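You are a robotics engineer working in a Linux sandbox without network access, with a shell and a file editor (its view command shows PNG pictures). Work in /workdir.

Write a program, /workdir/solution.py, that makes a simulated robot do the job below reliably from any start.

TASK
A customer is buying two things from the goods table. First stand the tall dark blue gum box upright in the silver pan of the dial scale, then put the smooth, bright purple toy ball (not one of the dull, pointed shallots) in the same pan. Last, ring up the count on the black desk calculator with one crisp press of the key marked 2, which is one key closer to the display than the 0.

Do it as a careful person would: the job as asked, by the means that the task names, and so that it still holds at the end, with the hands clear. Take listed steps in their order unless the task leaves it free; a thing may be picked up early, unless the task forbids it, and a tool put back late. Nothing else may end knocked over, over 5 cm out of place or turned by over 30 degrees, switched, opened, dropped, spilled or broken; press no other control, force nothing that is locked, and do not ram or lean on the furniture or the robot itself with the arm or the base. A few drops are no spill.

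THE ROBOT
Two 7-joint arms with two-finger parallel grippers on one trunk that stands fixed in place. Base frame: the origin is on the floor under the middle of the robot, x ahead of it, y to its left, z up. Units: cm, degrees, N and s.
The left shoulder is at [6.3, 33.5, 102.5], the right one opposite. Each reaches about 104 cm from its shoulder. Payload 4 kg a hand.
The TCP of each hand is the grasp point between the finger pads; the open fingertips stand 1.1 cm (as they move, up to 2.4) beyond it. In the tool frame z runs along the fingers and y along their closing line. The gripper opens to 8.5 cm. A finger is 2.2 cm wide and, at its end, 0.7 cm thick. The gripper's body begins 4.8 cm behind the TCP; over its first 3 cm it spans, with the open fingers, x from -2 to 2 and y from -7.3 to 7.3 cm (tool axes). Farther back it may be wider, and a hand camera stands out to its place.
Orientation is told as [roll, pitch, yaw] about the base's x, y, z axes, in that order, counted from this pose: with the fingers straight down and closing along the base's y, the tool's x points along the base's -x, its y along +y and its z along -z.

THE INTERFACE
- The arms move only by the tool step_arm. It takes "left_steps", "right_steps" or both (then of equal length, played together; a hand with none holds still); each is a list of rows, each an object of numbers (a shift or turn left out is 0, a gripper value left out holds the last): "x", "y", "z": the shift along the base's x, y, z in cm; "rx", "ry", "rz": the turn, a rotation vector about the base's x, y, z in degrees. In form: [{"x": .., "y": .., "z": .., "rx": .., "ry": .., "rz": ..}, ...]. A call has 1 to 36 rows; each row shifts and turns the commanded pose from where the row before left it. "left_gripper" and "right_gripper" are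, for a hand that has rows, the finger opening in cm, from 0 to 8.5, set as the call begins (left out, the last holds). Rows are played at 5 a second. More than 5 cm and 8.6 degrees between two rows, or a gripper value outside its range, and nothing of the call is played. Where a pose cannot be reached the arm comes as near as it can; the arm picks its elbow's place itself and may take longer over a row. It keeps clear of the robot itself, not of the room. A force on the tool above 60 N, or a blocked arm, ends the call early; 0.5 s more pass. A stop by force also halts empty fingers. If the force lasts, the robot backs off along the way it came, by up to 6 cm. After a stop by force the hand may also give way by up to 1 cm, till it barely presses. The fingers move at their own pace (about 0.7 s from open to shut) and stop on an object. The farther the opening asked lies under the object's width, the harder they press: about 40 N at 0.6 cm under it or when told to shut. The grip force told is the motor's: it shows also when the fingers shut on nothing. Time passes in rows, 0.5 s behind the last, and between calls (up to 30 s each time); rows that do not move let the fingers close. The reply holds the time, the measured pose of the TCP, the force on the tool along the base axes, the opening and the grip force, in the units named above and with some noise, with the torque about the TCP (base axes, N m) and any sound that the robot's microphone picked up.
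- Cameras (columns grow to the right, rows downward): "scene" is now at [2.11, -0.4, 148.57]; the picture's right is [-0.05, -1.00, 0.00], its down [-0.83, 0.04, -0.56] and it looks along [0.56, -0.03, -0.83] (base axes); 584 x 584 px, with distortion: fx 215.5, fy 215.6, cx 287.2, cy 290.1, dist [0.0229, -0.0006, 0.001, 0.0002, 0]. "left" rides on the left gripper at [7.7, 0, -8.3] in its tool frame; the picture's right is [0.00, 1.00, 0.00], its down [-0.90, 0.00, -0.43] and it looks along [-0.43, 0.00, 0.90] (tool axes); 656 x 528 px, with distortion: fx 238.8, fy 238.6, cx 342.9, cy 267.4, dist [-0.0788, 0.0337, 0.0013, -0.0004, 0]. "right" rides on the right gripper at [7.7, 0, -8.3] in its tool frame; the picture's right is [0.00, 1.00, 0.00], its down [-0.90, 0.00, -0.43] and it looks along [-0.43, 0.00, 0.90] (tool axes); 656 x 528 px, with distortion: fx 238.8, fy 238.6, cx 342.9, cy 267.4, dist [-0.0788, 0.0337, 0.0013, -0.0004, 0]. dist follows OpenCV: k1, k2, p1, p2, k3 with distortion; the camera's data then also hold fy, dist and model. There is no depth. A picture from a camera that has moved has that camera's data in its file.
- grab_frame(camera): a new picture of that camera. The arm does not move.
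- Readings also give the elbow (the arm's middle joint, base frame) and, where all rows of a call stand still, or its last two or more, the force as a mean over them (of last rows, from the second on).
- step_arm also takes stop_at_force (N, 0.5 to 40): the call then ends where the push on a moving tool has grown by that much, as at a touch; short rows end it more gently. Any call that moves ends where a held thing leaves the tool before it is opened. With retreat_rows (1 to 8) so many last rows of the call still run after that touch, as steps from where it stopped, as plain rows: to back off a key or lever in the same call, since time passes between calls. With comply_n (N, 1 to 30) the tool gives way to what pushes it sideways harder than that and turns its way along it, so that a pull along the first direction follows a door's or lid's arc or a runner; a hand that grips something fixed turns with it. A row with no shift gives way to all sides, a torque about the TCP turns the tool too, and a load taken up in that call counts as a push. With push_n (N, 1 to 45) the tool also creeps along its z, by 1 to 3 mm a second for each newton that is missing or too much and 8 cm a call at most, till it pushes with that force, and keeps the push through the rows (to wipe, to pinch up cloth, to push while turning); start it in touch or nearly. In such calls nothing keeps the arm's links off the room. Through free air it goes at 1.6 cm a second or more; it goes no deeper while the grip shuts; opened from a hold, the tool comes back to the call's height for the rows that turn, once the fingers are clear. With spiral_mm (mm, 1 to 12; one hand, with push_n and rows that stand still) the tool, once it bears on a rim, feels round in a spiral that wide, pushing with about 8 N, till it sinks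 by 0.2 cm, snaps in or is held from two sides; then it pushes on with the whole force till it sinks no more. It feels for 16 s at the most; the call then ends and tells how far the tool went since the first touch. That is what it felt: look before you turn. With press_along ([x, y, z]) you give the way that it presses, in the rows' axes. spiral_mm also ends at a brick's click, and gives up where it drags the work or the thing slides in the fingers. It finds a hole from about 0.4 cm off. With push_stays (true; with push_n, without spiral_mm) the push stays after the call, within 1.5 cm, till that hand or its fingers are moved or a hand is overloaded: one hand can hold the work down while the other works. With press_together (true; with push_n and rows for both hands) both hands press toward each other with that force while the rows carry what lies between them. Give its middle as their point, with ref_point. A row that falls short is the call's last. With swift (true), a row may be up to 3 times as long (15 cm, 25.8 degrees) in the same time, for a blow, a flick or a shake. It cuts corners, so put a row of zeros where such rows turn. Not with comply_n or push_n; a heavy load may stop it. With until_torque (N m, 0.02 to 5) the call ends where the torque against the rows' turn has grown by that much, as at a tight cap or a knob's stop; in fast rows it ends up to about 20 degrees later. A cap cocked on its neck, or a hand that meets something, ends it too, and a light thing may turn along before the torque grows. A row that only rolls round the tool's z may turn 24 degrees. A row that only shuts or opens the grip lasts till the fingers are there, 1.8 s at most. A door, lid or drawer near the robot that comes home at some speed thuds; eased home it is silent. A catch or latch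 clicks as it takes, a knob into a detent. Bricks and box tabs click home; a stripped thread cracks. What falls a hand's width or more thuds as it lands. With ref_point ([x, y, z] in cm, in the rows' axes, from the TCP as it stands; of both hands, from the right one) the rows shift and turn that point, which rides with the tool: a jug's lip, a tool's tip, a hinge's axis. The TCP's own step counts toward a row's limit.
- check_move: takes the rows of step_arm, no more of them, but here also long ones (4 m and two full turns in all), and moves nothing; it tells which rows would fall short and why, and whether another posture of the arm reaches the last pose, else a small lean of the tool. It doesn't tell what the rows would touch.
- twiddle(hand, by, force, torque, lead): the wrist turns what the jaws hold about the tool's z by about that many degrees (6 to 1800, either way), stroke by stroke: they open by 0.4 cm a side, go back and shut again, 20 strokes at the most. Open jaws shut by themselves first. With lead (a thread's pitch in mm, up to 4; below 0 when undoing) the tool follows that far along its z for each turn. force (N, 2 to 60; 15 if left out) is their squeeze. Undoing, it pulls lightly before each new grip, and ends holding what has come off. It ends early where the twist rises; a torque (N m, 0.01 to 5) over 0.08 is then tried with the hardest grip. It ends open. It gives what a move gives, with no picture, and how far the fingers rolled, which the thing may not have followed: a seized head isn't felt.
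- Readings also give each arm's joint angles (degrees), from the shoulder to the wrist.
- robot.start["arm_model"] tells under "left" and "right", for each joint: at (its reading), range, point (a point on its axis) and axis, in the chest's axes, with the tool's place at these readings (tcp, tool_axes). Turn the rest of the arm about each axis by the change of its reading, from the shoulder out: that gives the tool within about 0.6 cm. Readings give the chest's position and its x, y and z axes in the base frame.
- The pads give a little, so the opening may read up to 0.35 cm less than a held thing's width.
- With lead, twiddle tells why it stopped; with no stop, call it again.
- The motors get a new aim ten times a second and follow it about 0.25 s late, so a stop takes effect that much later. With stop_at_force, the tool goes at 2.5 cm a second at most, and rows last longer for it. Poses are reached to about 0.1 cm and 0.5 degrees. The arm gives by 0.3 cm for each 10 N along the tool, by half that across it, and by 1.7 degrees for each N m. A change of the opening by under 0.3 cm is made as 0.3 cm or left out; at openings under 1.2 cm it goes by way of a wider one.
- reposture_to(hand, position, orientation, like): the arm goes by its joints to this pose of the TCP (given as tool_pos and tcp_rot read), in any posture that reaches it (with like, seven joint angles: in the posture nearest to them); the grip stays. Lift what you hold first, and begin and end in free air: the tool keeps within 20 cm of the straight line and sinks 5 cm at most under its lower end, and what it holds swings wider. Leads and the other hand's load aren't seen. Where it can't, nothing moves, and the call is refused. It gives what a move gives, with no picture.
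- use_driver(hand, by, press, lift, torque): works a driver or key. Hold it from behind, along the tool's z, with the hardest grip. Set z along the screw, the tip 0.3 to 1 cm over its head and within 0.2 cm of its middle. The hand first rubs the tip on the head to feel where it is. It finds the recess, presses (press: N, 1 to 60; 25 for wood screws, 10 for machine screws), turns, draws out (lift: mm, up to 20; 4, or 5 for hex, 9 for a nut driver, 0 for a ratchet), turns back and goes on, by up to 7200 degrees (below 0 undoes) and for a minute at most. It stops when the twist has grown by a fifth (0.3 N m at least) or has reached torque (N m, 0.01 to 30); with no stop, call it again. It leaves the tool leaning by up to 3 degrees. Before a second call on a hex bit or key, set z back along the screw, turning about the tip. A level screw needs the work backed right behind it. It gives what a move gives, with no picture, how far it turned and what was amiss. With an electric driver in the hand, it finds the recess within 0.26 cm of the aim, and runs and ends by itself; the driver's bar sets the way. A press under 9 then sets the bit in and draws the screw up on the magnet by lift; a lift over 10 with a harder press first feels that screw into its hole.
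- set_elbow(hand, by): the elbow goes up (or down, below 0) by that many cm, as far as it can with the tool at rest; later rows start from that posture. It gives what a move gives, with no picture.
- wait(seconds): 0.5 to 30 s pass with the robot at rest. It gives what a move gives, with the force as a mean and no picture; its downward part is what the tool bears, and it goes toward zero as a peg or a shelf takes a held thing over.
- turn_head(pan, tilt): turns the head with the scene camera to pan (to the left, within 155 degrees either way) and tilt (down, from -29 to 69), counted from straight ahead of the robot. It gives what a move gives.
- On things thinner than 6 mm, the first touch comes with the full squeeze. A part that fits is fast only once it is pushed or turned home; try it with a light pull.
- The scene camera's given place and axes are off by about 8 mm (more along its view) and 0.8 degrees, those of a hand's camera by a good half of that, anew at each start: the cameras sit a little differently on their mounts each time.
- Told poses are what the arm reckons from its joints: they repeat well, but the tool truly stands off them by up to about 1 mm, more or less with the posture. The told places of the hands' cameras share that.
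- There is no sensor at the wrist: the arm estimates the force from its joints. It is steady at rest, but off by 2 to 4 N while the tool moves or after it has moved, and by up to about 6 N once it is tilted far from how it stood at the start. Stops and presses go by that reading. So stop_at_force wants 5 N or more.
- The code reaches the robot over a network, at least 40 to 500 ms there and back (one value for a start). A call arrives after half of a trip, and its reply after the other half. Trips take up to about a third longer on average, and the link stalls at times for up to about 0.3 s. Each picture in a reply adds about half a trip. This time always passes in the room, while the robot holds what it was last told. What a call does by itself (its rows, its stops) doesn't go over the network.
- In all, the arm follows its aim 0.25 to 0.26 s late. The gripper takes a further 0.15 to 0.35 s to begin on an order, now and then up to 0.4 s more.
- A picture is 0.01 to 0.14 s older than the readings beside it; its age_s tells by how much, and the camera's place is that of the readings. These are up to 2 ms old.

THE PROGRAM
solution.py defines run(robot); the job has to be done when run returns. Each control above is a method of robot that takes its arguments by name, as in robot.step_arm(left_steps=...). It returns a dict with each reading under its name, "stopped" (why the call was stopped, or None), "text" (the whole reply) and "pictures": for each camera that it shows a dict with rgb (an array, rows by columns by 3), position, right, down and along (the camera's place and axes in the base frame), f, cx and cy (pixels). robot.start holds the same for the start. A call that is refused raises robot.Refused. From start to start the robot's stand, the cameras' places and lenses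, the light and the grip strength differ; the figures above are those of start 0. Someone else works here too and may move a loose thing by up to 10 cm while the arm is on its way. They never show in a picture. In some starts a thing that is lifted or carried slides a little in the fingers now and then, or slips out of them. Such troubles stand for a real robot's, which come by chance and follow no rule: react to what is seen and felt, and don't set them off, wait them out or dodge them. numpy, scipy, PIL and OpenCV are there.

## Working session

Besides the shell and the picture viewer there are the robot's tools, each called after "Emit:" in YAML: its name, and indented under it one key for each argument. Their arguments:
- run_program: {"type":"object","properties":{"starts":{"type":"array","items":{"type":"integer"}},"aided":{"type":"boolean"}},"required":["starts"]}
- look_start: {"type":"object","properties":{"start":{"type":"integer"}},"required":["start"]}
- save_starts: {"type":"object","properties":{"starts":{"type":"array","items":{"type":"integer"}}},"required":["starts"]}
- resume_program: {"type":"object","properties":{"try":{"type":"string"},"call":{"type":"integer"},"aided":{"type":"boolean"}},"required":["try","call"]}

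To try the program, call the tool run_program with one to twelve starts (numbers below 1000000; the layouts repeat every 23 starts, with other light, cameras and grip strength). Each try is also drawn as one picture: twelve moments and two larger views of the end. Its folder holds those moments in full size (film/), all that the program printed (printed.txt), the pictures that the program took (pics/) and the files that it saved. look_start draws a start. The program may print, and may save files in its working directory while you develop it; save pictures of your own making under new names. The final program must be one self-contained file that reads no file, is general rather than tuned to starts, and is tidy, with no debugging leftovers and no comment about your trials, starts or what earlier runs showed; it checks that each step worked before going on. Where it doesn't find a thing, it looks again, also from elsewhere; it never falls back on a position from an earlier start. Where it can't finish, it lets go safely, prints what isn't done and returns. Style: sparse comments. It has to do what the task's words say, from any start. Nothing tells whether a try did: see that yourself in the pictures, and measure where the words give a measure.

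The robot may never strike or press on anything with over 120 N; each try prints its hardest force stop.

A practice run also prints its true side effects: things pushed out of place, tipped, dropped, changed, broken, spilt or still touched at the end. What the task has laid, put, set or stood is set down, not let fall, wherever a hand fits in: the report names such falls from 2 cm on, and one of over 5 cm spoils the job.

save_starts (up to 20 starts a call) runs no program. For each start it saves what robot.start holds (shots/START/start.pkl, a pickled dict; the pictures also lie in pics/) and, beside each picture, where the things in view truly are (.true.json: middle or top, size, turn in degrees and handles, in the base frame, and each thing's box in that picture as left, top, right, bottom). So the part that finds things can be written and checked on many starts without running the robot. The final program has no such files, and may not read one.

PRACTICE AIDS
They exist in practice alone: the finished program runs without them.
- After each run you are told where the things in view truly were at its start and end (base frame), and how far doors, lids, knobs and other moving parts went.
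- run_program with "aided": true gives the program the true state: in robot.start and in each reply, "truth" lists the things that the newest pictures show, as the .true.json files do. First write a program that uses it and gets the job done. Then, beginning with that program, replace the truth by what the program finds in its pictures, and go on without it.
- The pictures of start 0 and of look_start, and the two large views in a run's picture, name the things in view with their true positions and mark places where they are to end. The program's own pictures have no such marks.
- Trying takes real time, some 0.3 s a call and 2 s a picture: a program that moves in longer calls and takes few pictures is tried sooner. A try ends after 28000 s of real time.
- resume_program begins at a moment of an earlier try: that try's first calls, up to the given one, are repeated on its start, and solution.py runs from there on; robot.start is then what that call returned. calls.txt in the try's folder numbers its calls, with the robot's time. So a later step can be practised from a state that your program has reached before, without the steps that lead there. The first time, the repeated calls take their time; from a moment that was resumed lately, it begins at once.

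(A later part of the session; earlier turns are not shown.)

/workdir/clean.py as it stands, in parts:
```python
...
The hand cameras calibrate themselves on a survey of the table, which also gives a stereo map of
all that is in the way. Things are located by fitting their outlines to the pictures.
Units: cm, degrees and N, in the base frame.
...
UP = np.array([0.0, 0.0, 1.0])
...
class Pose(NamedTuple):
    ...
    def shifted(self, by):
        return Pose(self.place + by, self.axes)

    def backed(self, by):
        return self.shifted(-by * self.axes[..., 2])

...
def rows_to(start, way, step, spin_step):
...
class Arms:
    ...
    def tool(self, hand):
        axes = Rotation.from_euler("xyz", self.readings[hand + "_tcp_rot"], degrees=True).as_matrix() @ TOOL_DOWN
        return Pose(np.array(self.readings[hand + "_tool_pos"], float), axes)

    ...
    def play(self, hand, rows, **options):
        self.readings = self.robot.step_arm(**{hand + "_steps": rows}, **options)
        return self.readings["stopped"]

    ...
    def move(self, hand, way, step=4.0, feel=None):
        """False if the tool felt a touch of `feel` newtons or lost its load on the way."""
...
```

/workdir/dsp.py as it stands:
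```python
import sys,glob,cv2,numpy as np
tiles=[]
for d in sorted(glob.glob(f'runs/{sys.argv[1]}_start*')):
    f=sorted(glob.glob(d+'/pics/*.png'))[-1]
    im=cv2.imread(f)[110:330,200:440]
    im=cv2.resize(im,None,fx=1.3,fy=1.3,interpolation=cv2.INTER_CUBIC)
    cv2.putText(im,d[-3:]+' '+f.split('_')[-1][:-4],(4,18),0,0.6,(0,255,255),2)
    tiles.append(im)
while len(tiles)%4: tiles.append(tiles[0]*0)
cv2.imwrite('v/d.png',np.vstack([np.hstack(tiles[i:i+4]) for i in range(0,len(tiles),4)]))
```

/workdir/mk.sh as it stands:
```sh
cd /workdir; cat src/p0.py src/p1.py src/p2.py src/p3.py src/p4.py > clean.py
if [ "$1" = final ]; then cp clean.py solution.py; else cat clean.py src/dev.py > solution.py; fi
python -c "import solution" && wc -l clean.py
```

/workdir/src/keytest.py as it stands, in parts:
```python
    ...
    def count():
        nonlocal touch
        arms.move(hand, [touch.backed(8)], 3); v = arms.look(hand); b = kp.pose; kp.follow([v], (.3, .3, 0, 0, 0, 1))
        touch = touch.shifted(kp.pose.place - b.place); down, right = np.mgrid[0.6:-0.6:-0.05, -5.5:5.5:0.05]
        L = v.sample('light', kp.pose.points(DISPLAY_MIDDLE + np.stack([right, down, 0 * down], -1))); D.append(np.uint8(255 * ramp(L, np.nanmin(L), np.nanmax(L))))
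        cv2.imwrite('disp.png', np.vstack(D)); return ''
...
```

View /workdir/v/d.png

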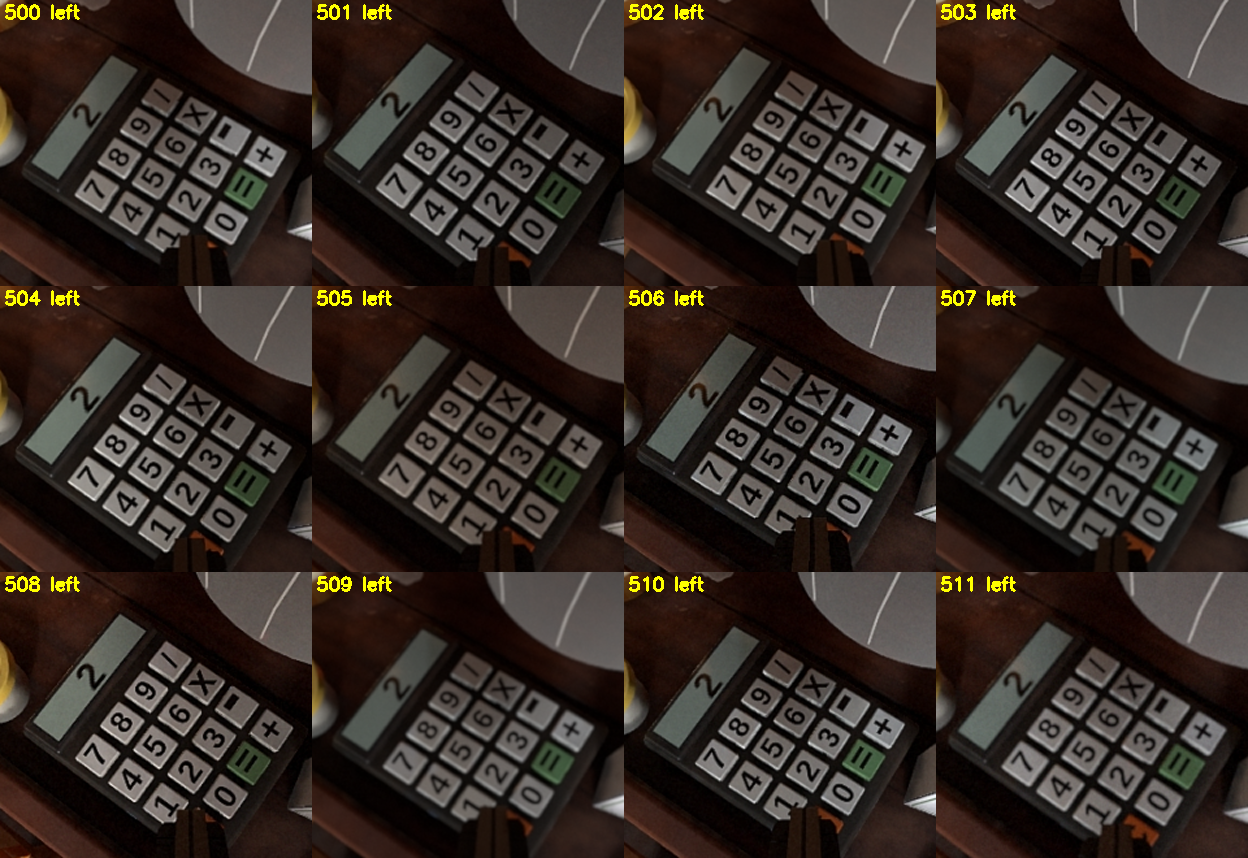

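Emit:
run_program:
  starts: [512,513,514,515,516,517,518,519,520,521,522]

```text
start 512: the program ran to its end; ended at 273 s after 125 calls; force stops 0; side effects: none; picture: runs/050_start512/film.png
truly, at the start (base frame, cm): mint gum box middle [83.7, 3.9, 69.7], turned -125.0 degrees; scale pan middle [76.6, -14.9, 89.7], turned -127.0 degrees; toy ball middle [60.6, -12.3, 63.2], turned -129.0 degrees; calculator two key middle [84.2, 24.8, 63.4], slid to -0.0 (shut 0.0, open 0.2)
truly, at the end (base frame, cm): mint gum box middle [76.9, -14.4, 95.6], turned -123.0 degrees; scale pan middle [76.6, -14.9, 89.6], turned -127.0 degrees; toy ball middle [74.0, -18.7, 89.0], turned -132.0 degrees; calculator two key middle [84.2, 24.8, 63.4], slid to -0.0 (shut 0.0, open 0.2)
truly, parts that move: calculator two key slides from 0 (shut) to 2 (open) mm: -0 at the start, -0 to -0 on the way, -0 at the end; scale needle turns from -60 (shut) to 420 (open) degrees: -0.1 at the start, -0.1 to 15.8 on the way, 11.1 at the end; calculator clear key slides from 0 (shut) to 2 (open) mm: -0 at the start, -0 to -0 on the way, -0 at the end; calculator plus key slides from 0 (shut) to 2 (open) mm: -0 at the start, -0 to -0 on the way, -0 at the end; calculator equals key slides from 0 (shut) to 2 (open) mm: -0 at the start, -0 to -0 on the way, -0 at the end; scale platform slides from -2 (shut) to 16 (open) mm: -0 at the start, -0 to -0 on the way, -0 at the end; calculator zero key slides from 0 (shut) to 2 (open) mm: -0 at the start, -0 to -0 on the way, -0 at the end; zero screw turns from -90 (shut) to 90 (open) degrees: -0 at the start, -0 to -0 on the way, -0 at the end

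start 513: the program ran to its end; ended at 216 s after 124 calls; force stops 0; side effects: none; picture: runs/050_start513/film.png
truly, at the start (base frame, cm): mint gum box middle [77.8, -8.0, 69.7], turned -135.0 degrees; scale pan middle [67.6, -25.3, 89.7], turned -137.0 degrees; toy ball middle [52.3, -20.0, 63.2], turned -139.0 degrees; calculator two key middle [82.0, 12.6, 63.4], slid to -0.0 (shut 0.0, open 0.2)
truly, at the end (base frame, cm): mint gum box middle [68.4, -24.8, 95.6], turned -136.0 degrees; scale pan middle [67.6, -25.3, 89.6], turned -137.0 degrees; toy ball middle [64.1, -28.3, 89.0], turned -152.0 degrees; calculator two key middle [82.0, 12.6, 63.4], slid to -0.0 (shut 0.0, open 0.2); price card middle [67.6, -25.3, 87.3], its own corners [[67.7, -20.0, 87.3], [62.8, -27.5, 87.3], [67.5, -30.6, 87.3], [72.4, -23.0, 87.3]], 100% lying open; zero screw middle [73.9, -32.1, 78.4], turned to -0.0 degrees (shut -90.0, open 90.0)
truly, parts that move: calculator two key slides from 0 (shut) to 2 (open) mm: -0 at the start, -0 to -0 on the way, -0 at the end; scale needle turns from -60 (shut) to 420 (open) degrees: -0.1 at the start, -0.1 to 17.9 on the way, 11 at the end; calculator clear key slides from 0 (shut) to 2 (open) mm: -0 at the start, -0 to -0 on the way, -0 at the end; calculator one key slides from 0 (shut) to 2 (open) mm: -0 at the start, -0 to -0 on the way, -0 at the end; calculator zero key slides from 0 (shut) to 2 (open) mm: -0 at the start, -0 to -0 on the way, -0 at the end; calculator four key slides from 0 (shut) to 2 (open) mm: -0 at the start, -0 to -0 on the way, -0 at the end; calculator equals key slides from 0 (shut) to 2 (open) mm: -0 at the start, -0 to -0 on the way, -0 at the end; calculator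 plus key slides from 0 (shut) to 2 (open) mm: -0 at the start, -0 to -0 on the way, -0 at the end

start 514: the program ran to its end; ended at 216 s after 126 calls; force stops 0; side effects: none; picture: runs/050_start514/film.png
truly, at the start (base frame, cm): mint gum box middle [82.9, -6.3, 69.7], turned -136.0 degrees; scale pan middle [72.5, -23.5, 89.7], turned -138.0 degrees; toy ball middle [57.2, -18.0, 63.2], turned -140.0 degrees; calculator two key middle [87.3, 14.2, 63.4], slid to -0.0 (shut 0.0, open 0.2); price card middle [72.5, -23.5, 87.4], its own corners [[72.7, -18.2, 87.3], [67.6, -25.6, 87.3], [72.2, -28.8, 87.3], [77.3, -21.3, 87.3]], 100% lying open
truly, at the end (base frame, cm): mint gum box middle [72.9, -23.1, 95.6], turned -136.0 degrees; scale pan middle [72.5, -23.5, 89.6], turned -138.0 degrees; toy ball middle [69.2, -26.4, 89.0], turned -154.0 degrees; calculator two key middle [87.3, 14.2, 63.4], slid to -0.0 (shut 0.0, open 0.2); price card middle [72.4, -23.4, 87.3], its own corners [[72.7, -18.1, 87.3], [67.5, -25.4, 87.3], [72.0, -28.7, 87.3], [77.2, -21.3, 87.3]], 100% lying open
truly, parts that move: calculator two key slides from 0 (shut) to 2 (open) mm: -0 at the start, -0 to -0 on the way, -0 at the end; scale needle turns from -60 (shut) to 420 (open) degrees: -0.1 at the start, -0.1 to 17.8 on the way, 11 at the end; calculator clear key slides from 0 (shut) to 2 (open) mm: -0 at the start, -0 to -0 on the way, -0 at the end; calculator zero key slides from 0 (shut) to 2 (open) mm: -0 at the start, -0 to -0 on the way, -0 at the end; calculator plus key slides from 0 (shut) to 2 (open) mm: -0 at the start, -0 to -0 on the way, -0 at the end; calculator equals key slides from 0 (shut) to 2 (open) mm: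 -0 at the start, -0 to -0 on the way, -0 at the end; scale platform slides from -2 (shut) to 16 (open) mm: -0 at the start, -0 to -0 on the way, -0 at the end; zero screw turns from -90 (shut) to 90 (open) degrees: -0 at the start, -0 to -0 on the way, -0 at the end

start 515: the program ran to its end; ended at 206 s after 124 calls; force stops 0; side effects: none; picture: runs/050_start515/film.png
truly, at the start (base frame, cm): mint gum box middle [84.8, -8.8, 69.7], turned -135.0 degrees; scale pan middle [74.6, -26.1, 89.7], turned -137.0 degrees; toy ball middle [59.3, -20.9, 63.2], turned -139.0 degrees; calculator two key middle [88.9, 11.7, 63.4], slid to -0.0 (shut 0.0, open 0.2)
truly, at the end (base frame, cm): mint gum box middle [75.1, -25.8, 95.6], turned -134.0 degrees; scale pan middle [74.7, -26.1, 89.6], turned -137.0 degrees; toy ball middle [71.0, -30.0, 89.0], turned -148.0 degrees; calculator two key middle [88.9, 11.7, 63.4], slid to -0.0 (shut 0.0, open 0.2); price card middle [74.7, -26.1, 87.3], its own corners [[74.8, -20.8, 87.3], [69.9, -28.3, 87.3], [74.5, -31.4, 87.3], [79.5, -23.8, 87.3]], 100% lying open
truly, parts that move: calculator two key slides from 0 (shut) to 2 (open) mm: -0 at the start, -0 to -0 on the way, -0 at the end; scale needle turns from -60 (shut) to 420 (open) degrees: -0.1 at the start, -0.1 to 16.9 on the way, 11 at the end; calculator clear key slides from 0 (shut) to 2 (open) mm: -0 at the start, -0 to -0 on the way, -0 at the end; calculator plus key slides from 0 (shut) to 2 (open) mm: -0 at the start, -0 to -0 on the way, -0 at the end; calculator equals key slides from 0 (shut) to 2 (open) mm: -0 at the start, -0 to -0 on the way, -0 at the end; scale platform slides from -2 (shut) to 16 (open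) mm: -0 at the start, -0 to -0 on the way, -0 at the end; calculator zero key slides from 0 (shut) to 2 (open) mm: -0 at the start, -0 to -0 on the way, -0 at the end; calculator minus key slides from 0 (shut) to 2 (open) mm: -0 at the start, -0 to -0 on the way, -0 at the end

start 516: the program ran to its end; ended at 223 s after 127 calls; force stops 0; side effects: none; picture: runs/050_start516/film.png
truly, at the start (base frame, cm): mint gum box middle [77.2, -8.9, 69.7], turned -136.0 degrees; scale pan middle [66.9, -26.1, 89.7], turned -138.0 degrees; toy ball middle [51.6, -20.7, 63.2], turned -140.0 degrees; calculator two key middle [81.5, 11.6, 63.4], slid to -0.0 (shut 0.0, open 0.2); price card middle [66.9, -26.1, 87.4], its own corners [[67.1, -20.8, 87.3], [62.1, -28.3, 87.3], [66.7, -31.4, 87.3], [71.7, -23.9, 87.3]], 100% lying open
truly, at the end (base frame, cm): mint gum box middle [67.4, -25.7, 95.6], turned -137.0 degrees; scale pan middle [66.9, -26.1, 89.6], turned -138.0 degrees; toy ball middle [62.4, -30.2, 89.0], turned -169.0 degrees; calculator two key middle [81.5, 11.6, 63.4], slid to -0.0 (shut 0.0, open 0.2); price card middle [66.7, -25.8, 87.3], its own corners [[66.5, -20.5, 87.3], [62.1, -28.3, 87.3], [66.9, -31.1, 87.3], [71.4, -23.3, 87.3]], 100% lying open; zero screw middle [73.1, -33.0, 78.4], turned to -0.0 degrees (shut -90.0, open 90.0)
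truly, parts that move: calculator two key slides from 0 (shut) to 2 (open) mm: -0 at the start, -0 to -0 on the way, -0 at the end; scale needle turns from -60 (shut) to 420 (open) degrees: -0.1 at the start, -0.1 to 17.8 on the way, 11.1 at the end; calculator clear key slides from 0 (shut) to 2 (open) mm: -0 at the start, -0 to -0 on the way, -0 at the end; calculator one key slides from 0 (shut) to 2 (open) mm: -0 at the start, -0 to -0 on the way, -0 at the end; calculator zero key slides from 0 (shut) to 2 (open) mm: -0 at the start, -0 to -0 on the way, -0 at the end; calculator four key slides from 0 (shut) to 2 (open) mm: -0 at the start, -0 to -0 on the way, -0 at the end; calculator equals key slides from 0 (shut) to 2 (open) mm: -0 at the start, -0 to -0 on the way, -0 at the end; calculator five key slides from 0 (shut) to 2 (open) mm: -0 at the start, -0 to -0 on the way, -0 at the end

start 517: the program ran to its end; ended at 412 s after 232 calls; force stops 0; side effects: none; picture: runs/050_start517/film.png
truly, at the start (base frame, cm): mint gum box middle [82.5, -6.8, 69.7], turned -136.0 degrees; scale pan middle [72.1, -24.0, 89.7], turned -138.0 degrees; toy ball middle [56.8, -18.5, 63.2], turned -140.0 degrees; calculator two key middle [86.9, 13.6, 63.4], slid to -0.0 (shut 0.0, open 0.2); price card middle [72.1, -24.0, 87.4], its own corners [[72.3, -18.7, 87.3], [67.3, -26.2, 87.3], [71.9, -29.3, 87.3], [76.9, -21.9, 87.3]], 100% lying open
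truly, at the end (base frame, cm): mint gum box middle [72.7, -23.4, 95.6], turned -136.0 degrees; scale pan middle [72.1, -24.0, 89.6], turned -138.0 degrees; toy ball middle [67.5, -28.2, 89.0], turned -122.0 degrees; calculator two key middle [86.9, 13.6, 63.4], slid to -0.0 (shut 0.0, open 0.2); price card middle [72.1, -23.9, 87.3], its own corners [[72.4, -18.6, 87.3], [67.2, -26.0, 87.3], [71.8, -29.2, 87.3], [77.0, -21.8, 87.3]], 100% lying open
truly, parts that move: calculator two key slides from 0 (shut) to 2 (open) mm: -0 at the start, -0 to -0 on the way, -0 at the end; scale needle turns from -60 (shut) to 420 (open) degrees: -0.1 at the start, -0.1 to 19.4 on the way, 11 at the end; calculator clear key slides from 0 (shut) to 2 (open) mm: -0 at the start, -0 to -0 on the way, -0 at the end; calculator zero key slides from 0 (shut) to 2 (open) mm: -0 at the start, -0 to -0 on the way, -0 at the end; calculator plus key slides from 0 (shut) to 2 (open) mm: -0 at the start, -0 to -0 on the way, -0 at the end; calculator equals key slides from 0 (shut) to 2 (open) mm: -0 at the start, -0 to -0 on the way, -0 at the end; scale platform slides from -2 (shut) to 16 (open) mm: -0 at the start, -0 to -0 on the way, -0 at the end; zero screw turns from -90 (shut) to 90 (open) degrees: -0 at the start, -0 to -0 on the way, -0 at the end

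start 518: the program ran to its end; ended at 235 s after 125 calls; force stops 0; side effects: none; picture: runs/050_start518/film.png
truly, at the start (base frame, cm): mint gum box middle [84.5, 0.4, 69.7], turned -128.0 degrees; scale pan middle [76.5, -18.0, 89.7], turned -130.0 degrees; toy ball middle [60.6, -14.7, 63.2], turned -132.0 degrees; calculator two key middle [86.1, 21.2, 63.4], slid to -0.0 (shut 0.0, open 0.2)
truly, at the end (base frame, cm): mint gum box middle [77.0, -17.5, 95.6], turned -128.0 degrees; scale pan middle [76.5, -18.0, 89.6], turned -130.0 degrees; toy ball middle [72.7, -23.2, 89.0], turned -136.0 degrees; calculator two key middle [86.2, 21.2, 63.4], slid to -0.0 (shut 0.0, open 0.2)
truly, parts that move: calculator two key slides from 0 (shut) to 2 (open) mm: -0 at the start, -0 to -0 on the way, -0 at the end; scale needle turns from -60 (shut) to 420 (open) degrees: -0.1 at the start, -0.1 to 17.1 on the way, 11 at the end; calculator clear key slides from 0 (shut) to 2 (open) mm: -0 at the start, -0 to -0 on the way, -0 at the end; calculator zero key slides from 0 (shut) to 2 (open) mm: -0 at the start, -0 to -0 on the way, -0 at the end; calculator plus key slides from 0 (shut) to 2 (open) mm: -0 at the start, -0 to -0 on the way, -0 at the end; calculator equals key slides from 0 (shut) to 2 (open) mm: -0 at the start, -0 to -0 on the way, -0 at the end; scale platform slides from -2 (shut) to 16 (open) mm: -0 at the start, -0 to -0 on the way, -0 at the end; calculator minus key slides from 0 (shut) to 2 (open) mm: -0 at the start, -0 to -0 on the way, -0 at the end

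start 519: the program ran to its end; ended at 218 s after 124 calls; force stops 0; side effects: none; picture: runs/050_start519/film.png
truly, at the start (base frame, cm): mint gum box middle [80.0, 4.5, 69.7], turned -125.0 degrees; scale pan middle [73.0, -14.3, 89.7], turned -127.0 degrees; toy ball middle [56.9, -11.8, 63.2], turned -129.0 degrees; calculator two key middle [80.5, 25.4, 63.4], slid to -0.0 (shut 0.0, open 0.2)
truly, at the end (base frame, cm): mint gum box middle [73.5, -14.0, 95.6], turned -123.0 degrees; scale pan middle [73.0, -14.3, 89.6], turned -127.0 degrees; toy ball middle [70.2, -19.2, 89.0], turned -135.0 degrees; calculator two key middle [80.5, 25.4, 63.4], slid to -0.0 (shut 0.0, open 0.2)
truly, parts that move: calculator two key slides from 0 (shut) to 2 (open) mm: -0 at the start, -0 to -0 on the way, -0 at the end; scale needle turns from -60 (shut) to 420 (open) degrees: -0.1 at the start, -0.1 to 17.8 on the way, 11 at the end; calculator zero key slides from 0 (shut) to 2 (open) mm: -0 at the start, -0 to -0 on the way, -0 at the end; calculator plus key slides from 0 (shut) to 2 (open) mm: -0 at the start, -0 to -0 on the way, -0 at the end; calculator equals key slides from 0 (shut) to 2 (open) mm: -0 at the start, -0 to -0 on the way, -0 at the end; scale platform slides from -2 (shut) to 16 (open) mm: -0 at the start, -0 to -0 on the way, -0 at the end; calculator minus key slides from 0 (shut) to 2 (open) mm: -0 at the start, -0 to -0 on the way, -0 at the end; zero screw turns from -90 (shut) to 90 (open) degrees: -0 at the start, -0 to -0 on the way, -0 at the end
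Stopped: after 1 clicks the display seems to read '22'. Not done: press the 2 once.

start 520: the program ran to its end; ended at 214 s after 125 calls; force stops 0; side effects: none; picture: runs/050_start520/film.png
truly, at the start (base frame, cm): mint gum box middle [79.2, 0.3, 69.7], turned -131.0 degrees; scale pan middle [70.4, -17.7, 89.7], turned -133.0 degrees; toy ball middle [54.7, -13.7, 63.2], turned -135.0 degrees; calculator two key middle [81.6, 21.1, 63.4], slid to -0.0 (shut 0.0, open 0.2); price card middle [70.4, -17.7, 87.4], its own corners [[70.1, -12.4, 87.3], [65.8, -20.3, 87.3], [70.7, -23.0, 87.3], [75.0, -15.1, 87.3]], 100% lying open
truly, at the end (base frame, cm): mint gum box middle [70.9, -17.4, 95.6], turned -131.0 degrees; scale pan middle [70.4, -17.7, 89.6], turned -133.0 degrees; toy ball middle [66.4, -22.3, 89.0], turned -163.0 degrees; calculator two key middle [81.6, 21.1, 63.4], slid to -0.0 (shut 0.0, open 0.2); price card middle [70.5, -17.9, 87.3], its own corners [[70.3, -12.6, 87.3], [65.9, -20.4, 87.3], [70.8, -23.2, 87.3], [75.2, -15.3, 87.3]], 100% lying open
truly, parts that move: calculator two key slides from 0 (shut) to 2 (open) mm: -0 at the start, -0 to -0 on the way, -0 at the end; scale needle turns from -60 (shut) to 420 (open) degrees: -0.1 at the start, -0.1 to 14.2 on the way, 11 at the end; calculator clear key slides from 0 (shut) to 2 (open) mm: -0 at the start, -0 to -0 on the way, -0 at the end; calculator zero key slides from 0 (shut) to 2 (open) mm: -0 at the start, -0 to -0 on the way, -0 at the end; calculator equals key slides from 0 (shut) to 2 (open) mm: -0 at the start, -0 to -0 on the way, -0 at the end; calculator plus key slides from 0 (shut) to 2 (open) mm: -0 at the start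, -0 to -0 on the way, -0 at the end; scale platform slides from -2 (shut) to 16 (open) mm: -0 at the start, -0 to -0 on the way, -0 at the end; zero screw turns from -90 (shut) to 90 (open) degrees: -0 at the start, -0 to -0 on the way, -0 at the end

start 521: the program ran to its end; ended at 226 s after 127 calls; force stops 0; side effects: none; picture: runs/050_start521/film.png
truly, at the start (base frame, cm): mint gum box middle [76.5, 6.5, 69.7], turned -124.0 degrees; scale pan middle [69.9, -12.4, 89.7], turned -126.0 degrees; toy ball middle [53.8, -10.3, 63.2], turned -128.0 degrees; calculator two key middle [76.6, 27.5, 63.4], slid to -0.0 (shut 0.0, open 0.2); price card middle [69.9, -12.4, 87.4], its own corners [[69.0, -7.2, 87.3], [65.6, -15.6, 87.3], [70.8, -17.7, 87.3], [74.2, -9.3, 87.3]], 100% lying open; scale needle middle [63.1, -6.5, 74.3], turned to -0.1 degrees (shut -60.0, open 420.0)
truly, at the end (base frame, cm): mint gum box middle [70.3, -12.0, 95.6], turned -123.0 degrees; scale pan middle [69.9, -12.4, 89.6], turned -126.0 degrees; toy ball middle [66.9, -16.0, 89.0], turned -140.0 degrees; calculator two key middle [76.6, 27.5, 63.4], slid to -0.0 (shut 0.0, open 0.2)
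truly, parts that move: calculator two key slides from 0 (shut) to 2 (open) mm: -0 at the start, -0 to -0 on the way, -0 at the end; scale needle turns from -60 (shut) to 420 (open) degrees: -0.1 at the start, -0.1 to 17.4 on the way, 11 at the end; ribbed bucket handle turns from 0 (shut) to 120 (open) degrees: -0 at the start, -0 to -0 on the way, -0 at the end; calculator plus key slides from 0 (shut) to 2 (open) mm: -0 at the start, -0 to -0 on the way, -0 at the end; calculator equals key slides from 0 (shut) to 2 (open) mm: -0 at the start, -0 to -0 on the way, -0 at the end; scale platform slides from -2 (shut) to 16 (open) mm: -0 at the start, -0 to -0 on the way, -0 at the end; calculator zero key slides from 0 (shut) to 2 (open) mm: -0 at the start, -0 to -0 on the way, -0 at the end; zero screw turns from -90 (shut) to 90 (open) degrees: -0 at the start, -0 to -0 on the way, -0 at the end

start 522: the program ran to its end; ended at 216 s after 122 calls; force stops 0; side effects: none; picture: runs/050_start522/film.png
truly, at the start (base frame, cm): mint gum box middle [80.5, -7.0, 69.7], turned -134.0 degrees; scale pan middle [70.6, -24.5, 89.7], turned -136.0 degrees; toy ball middle [55.2, -19.4, 63.2], turned -138.0 degrees; calculator two key middle [84.3, 13.6, 63.4], slid to -0.0 (shut 0.0, open 0.2); price card middle [70.6, -24.5, 87.4], its own corners [[70.7, -19.2, 87.3], [65.8, -26.8, 87.3], [70.6, -29.8, 87.3], [75.4, -22.2, 87.3]], 100% lying open
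truly, at the end (base frame, cm): mint gum box middle [71.1, -24.0, 95.6], turned -134.0 degrees; scale pan middle [70.6, -24.5, 89.6], turned -136.0 degrees; toy ball middle [66.4, -28.4, 89.0], turned -162.0 degrees; calculator two key middle [84.3, 13.6, 63.4], slid to -0.0 (shut 0.0, open 0.2); price card middle [70.6, -24.4, 87.3], its own corners [[70.6, -19.1, 87.3], [65.8, -26.7, 87.3], [70.5, -29.7, 87.3], [75.3, -22.2, 87.3]], 100% lying open
truly, parts that move: calculator two key slides from 0 (shut) to 2 (open) mm: -0 at the start, -0 to -0 on the way, -0 at the end; scale needle turns from -60 (shut) to 420 (open) degrees: -0.1 at the start, -0.1 to 15.2 on the way, 11 at the end; calculator clear key slides from 0 (shut) to 2 (open) mm: -0 at the start, -0 to -0 on the way, -0 at the end; calculator zero key slides from 0 (shut) to 2 (open) mm: -0 at the start, -0 to -0 on the way, -0 at the end; calculator one key slides from 0 (shut) to 2 (open) mm: -0 at the start, -0 to -0 on the way, -0 at the end; calculator plus key slides from 0 (shut) to 2 (open) mm: -0 at the start, -0 to -0 on the way, -0 at the end; calculator equals key slides from 0 (shut) to 2 (open) mm: -0 at the start, -0 to -0 on the way, -0 at the end; scale platform slides from -2 (shut) to 16 (open) mm: -0 at the start, -0 to -0 on the way, -0 at the end
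```

```bash
cd /workdir && cmp solution.py good_048.py && python dsp.py 050 && python -c "
import cv2; im=cv2.imread('v/d.png'); cv2.imwrite('v/d.png',cv2.resize(im,None,fx=.7,fy=.7,interpolation=cv2.INTER_AREA))"; f(){ awk '{printf "%s:%s:%s ", $1,$2,substr($4,1,2)} END{print ""}'; }; tail -12 runs/050_start519/calls.txt | f; tail -12 runs/050_start520/calls.txt | f; sed -n '46,62p;98,118p' runs/050_start517/calls.txt | f
```

```text
113:202.2:gr 114:202.4:gr 115:203.3:ch 116:205.3:st 117:208.3:st 118:208.4:gr 119:208.7:gr 120:210.5:st 121:212.9:st 122:214.8:st 123:214.9:gr 124:218.0:st 
114:197.1:gr 115:197.2:gr 116:197.8:ch 117:199.8:st 118:203.5:st 119:203.5:gr 120:203.7:gr 121:206.1:st 122:208.6:st 123:210.2:st 124:210.2:gr 125:213.5:st 
46:77.6:st 47:82.5:re 48:83.0:ch 49:84.7:st 50:88.3:st 51:88.5:gr 52:93.3:st 53:95.2:st 54:97.5:st 55:97.7:gr 56:98.0:gr 57:101.6:st 58:103.3:st 59:108.4:st 60:110.5:st 61:110.7:ch 62:113.0:st 98:147.7:ch 99:150.2:st 100:150.4:gr 101:174.0:st 102:180.1:re 103:180.6:ch 104:182.3:st 105:186.1:st 106:186.3:gr 107:191.1:st 108:192.8:st 109:195.1:st 110:195.2:gr 111:195.6:gr 112:198.3:st 113:200.2:st 114:204.8:st 115:206.7:st 116:206.9:ch 117:209.5:st 118:209.7:gr 
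```

View /workdir/v/d.png

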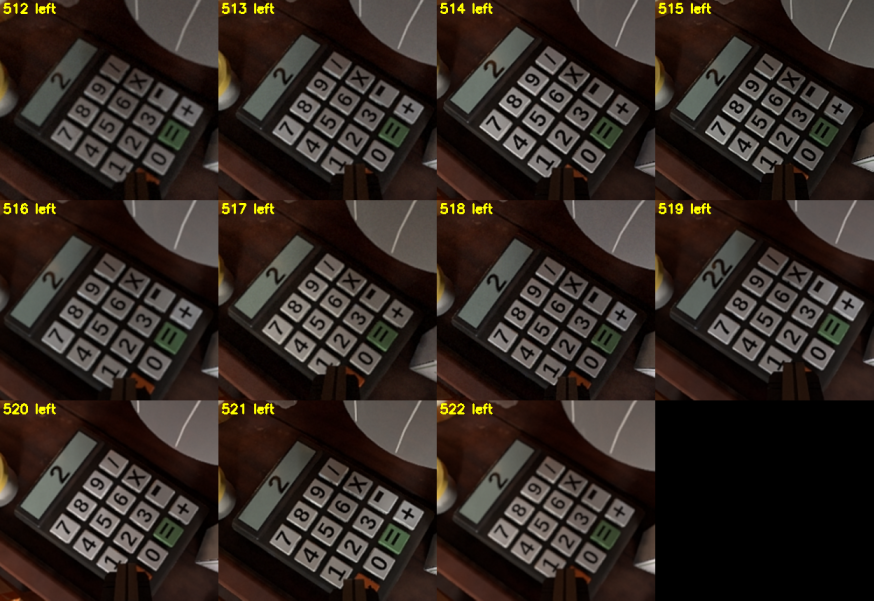

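```bash
cd /workdir && cat clean.py > solution.py && cat >> solution.py <<'E'


def run(robot):
    A = Arms(robot); h = "left"; top = A.tool(h); tiles = []
    for depth in (0.62, 0.25, 0.33, 0.41, 0.49, 0.56, 0.62, 0.62, 0.7, 0.78):
        A.play(h, rows_to(A.tool(h), [top.shifted(-(1.5 + depth) * UP)], 0.38, 1) + [{"z": 1.0}] * 2)
        clicks = A.readings["text"].count("click")
        A.move(h, [top.backed(6)], 1.5)
        im = robot.grab_frame(camera=h)["pictures"][h]["rgb"][130:310, 195:395, ::-1].copy()
        tiles.append(cv2.putText(im, f"{depth} c{clicks}", (4, 172), 0, 0.6, (0, 255, 255), 2))
        A.move(h, [top], 1.5)
    cv2.imwrite("k.png", np.vstack([np.hstack(tiles[:5]), np.hstack(tiles[5:])]))
E
```

```text
(no output)
```

Emit:
resume_program:
  try: "050_start519"
  call: 120

```text
start 519: the program ran to its end; ended at 266 s after 40 calls; force stops 0; side effects: none; picture: runs/051_start519/film.png
truly, at the start (base frame, cm): mint gum box middle [80.0, 4.5, 69.7], turned -125.0 degrees; scale pan middle [73.0, -14.3, 89.7], turned -127.0 degrees; toy ball middle [56.9, -11.8, 63.2], turned -129.0 degrees; calculator two key middle [80.5, 25.4, 63.4], slid to -0.0 (shut 0.0, open 0.2)
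truly, at the end (base frame, cm): mint gum box middle [73.5, -14.0, 95.6], turned -123.0 degrees; scale pan middle [73.0, -14.3, 89.6], turned -127.0 degrees; toy ball middle [70.2, -19.2, 89.0], turned -135.0 degrees; calculator two key middle [80.7, 25.4, 63.4], slid to -0.0 (shut 0.0, open 0.2); calculator one key middle [78.5, 27.2, 63.4], slid to -0.0 (shut 0.0, open 0.2); calculator zero key middle [78.9, 23.2, 63.4], slid to -0.0 (shut 0.0, open 0.2); calculator five key middle [82.5, 27.6, 63.4], slid to -0.0 (shut 0.0, open 0.2); calculator three key middle [82.9, 23.6, 63.4], slid to -0.0 (shut 0.0, open 0.2); calculator clear key middle [76.7, 24.9, 63.4], slid to -0.0 (shut 0.0, open 0.2); calculator four key middle [80.4, 29.4, 63.4], slid to -0.0 (shut 0.0, open 0.2); calculator equals key middle [81.0, 21.4, 63.4], slid to -0.0 (shut 0.0, open 0.2); calculator six key middle [84.7, 25.9, 63.4], slid to -0.0 (shut 0.0, open 0.2); desk calculator middle [83.8, 27.0, 62.5], turned -39.0 degrees; calculator eight key middle [84.4, 29.9, 63.4], slid to -0.0 (shut 0.0, open 0.2); calculator minus key middle [85.0, 21.9, 63.4], slid to -0.0 (shut 0.0, open 0.2); calculator seven key middle [82.2, 31.7, 63.4], slid to -0.0 (shut 0.0, open 0.2)
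truly, parts that move: calculator two key slides from 0 (shut) to 2 (open) mm: -0 at the start, -0 to -0 on the way, -0 at the end; scale needle turns from -60 (shut) to 420 (open) degrees: -0.1 at the start, -0.1 to 17.8 on the way, 11 at the end; calculator zero key slides from 0 (shut) to 2 (open) mm: -0 at the start, -0 to -0 on the way, -0 at the end; calculator plus key slides from 0 (shut) to 2 (open) mm: -0 at the start, -0 to -0 on the way, -0 at the end; calculator equals key slides from 0 (shut) to 2 (open) mm: -0 at the start, -0 to -0 on the way, -0 at the end; salt heap slides from -77 (shut) to 6 (open) mm: -0.1 at the start, -0.1 to -0.1 on the way, -0.1 at the end; calculator clear key slides from 0 (shut) to 2 (open) mm: -0 at the start, -0 to -0 on the way, -0 at the end; calculator one key slides from 0 (shut) to 2 (open) mm: -0 at the start, -0 to -0 on the way, -0 at the end
```

```bash
cd /workdir && sh mk.sh final && cmp solution.py good_048.py && echo restored; cp runs/051_start519/k.png v/k.png
```

```text
1248 clean.py
restored
```

View /workdir/v/k.png

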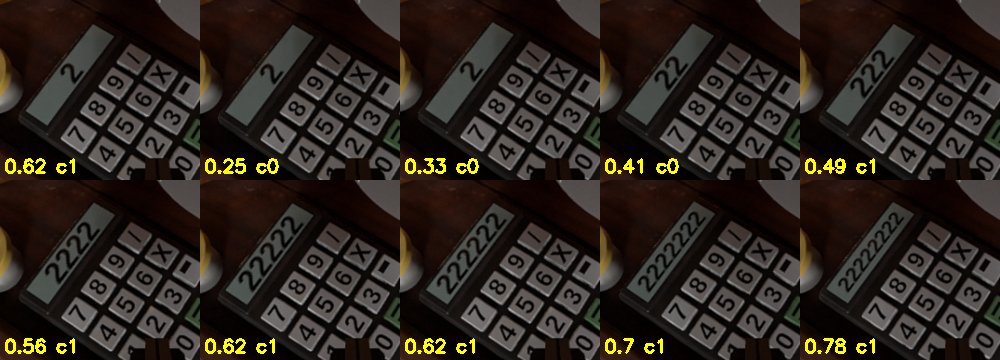

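```bash
cd /workdir && cmp solution.py runs/050_start522/solution.py && cmp solution.py runs/048_start500/solution.py && echo "same file as tested"; grep -nE 'truth|pickle|imwrite|imread|\bopen\(|print\(' solution.py | cut -c1-110; awk 'length>120' solution.py | wc -l
```

```text
same file as tested
1244:        print(f"Stopped: {trouble}. Not done: {'; '.join(name for name, _ in steps)}.")
1248:        print(f"The hands could not withdraw: {trouble}.")
0
```

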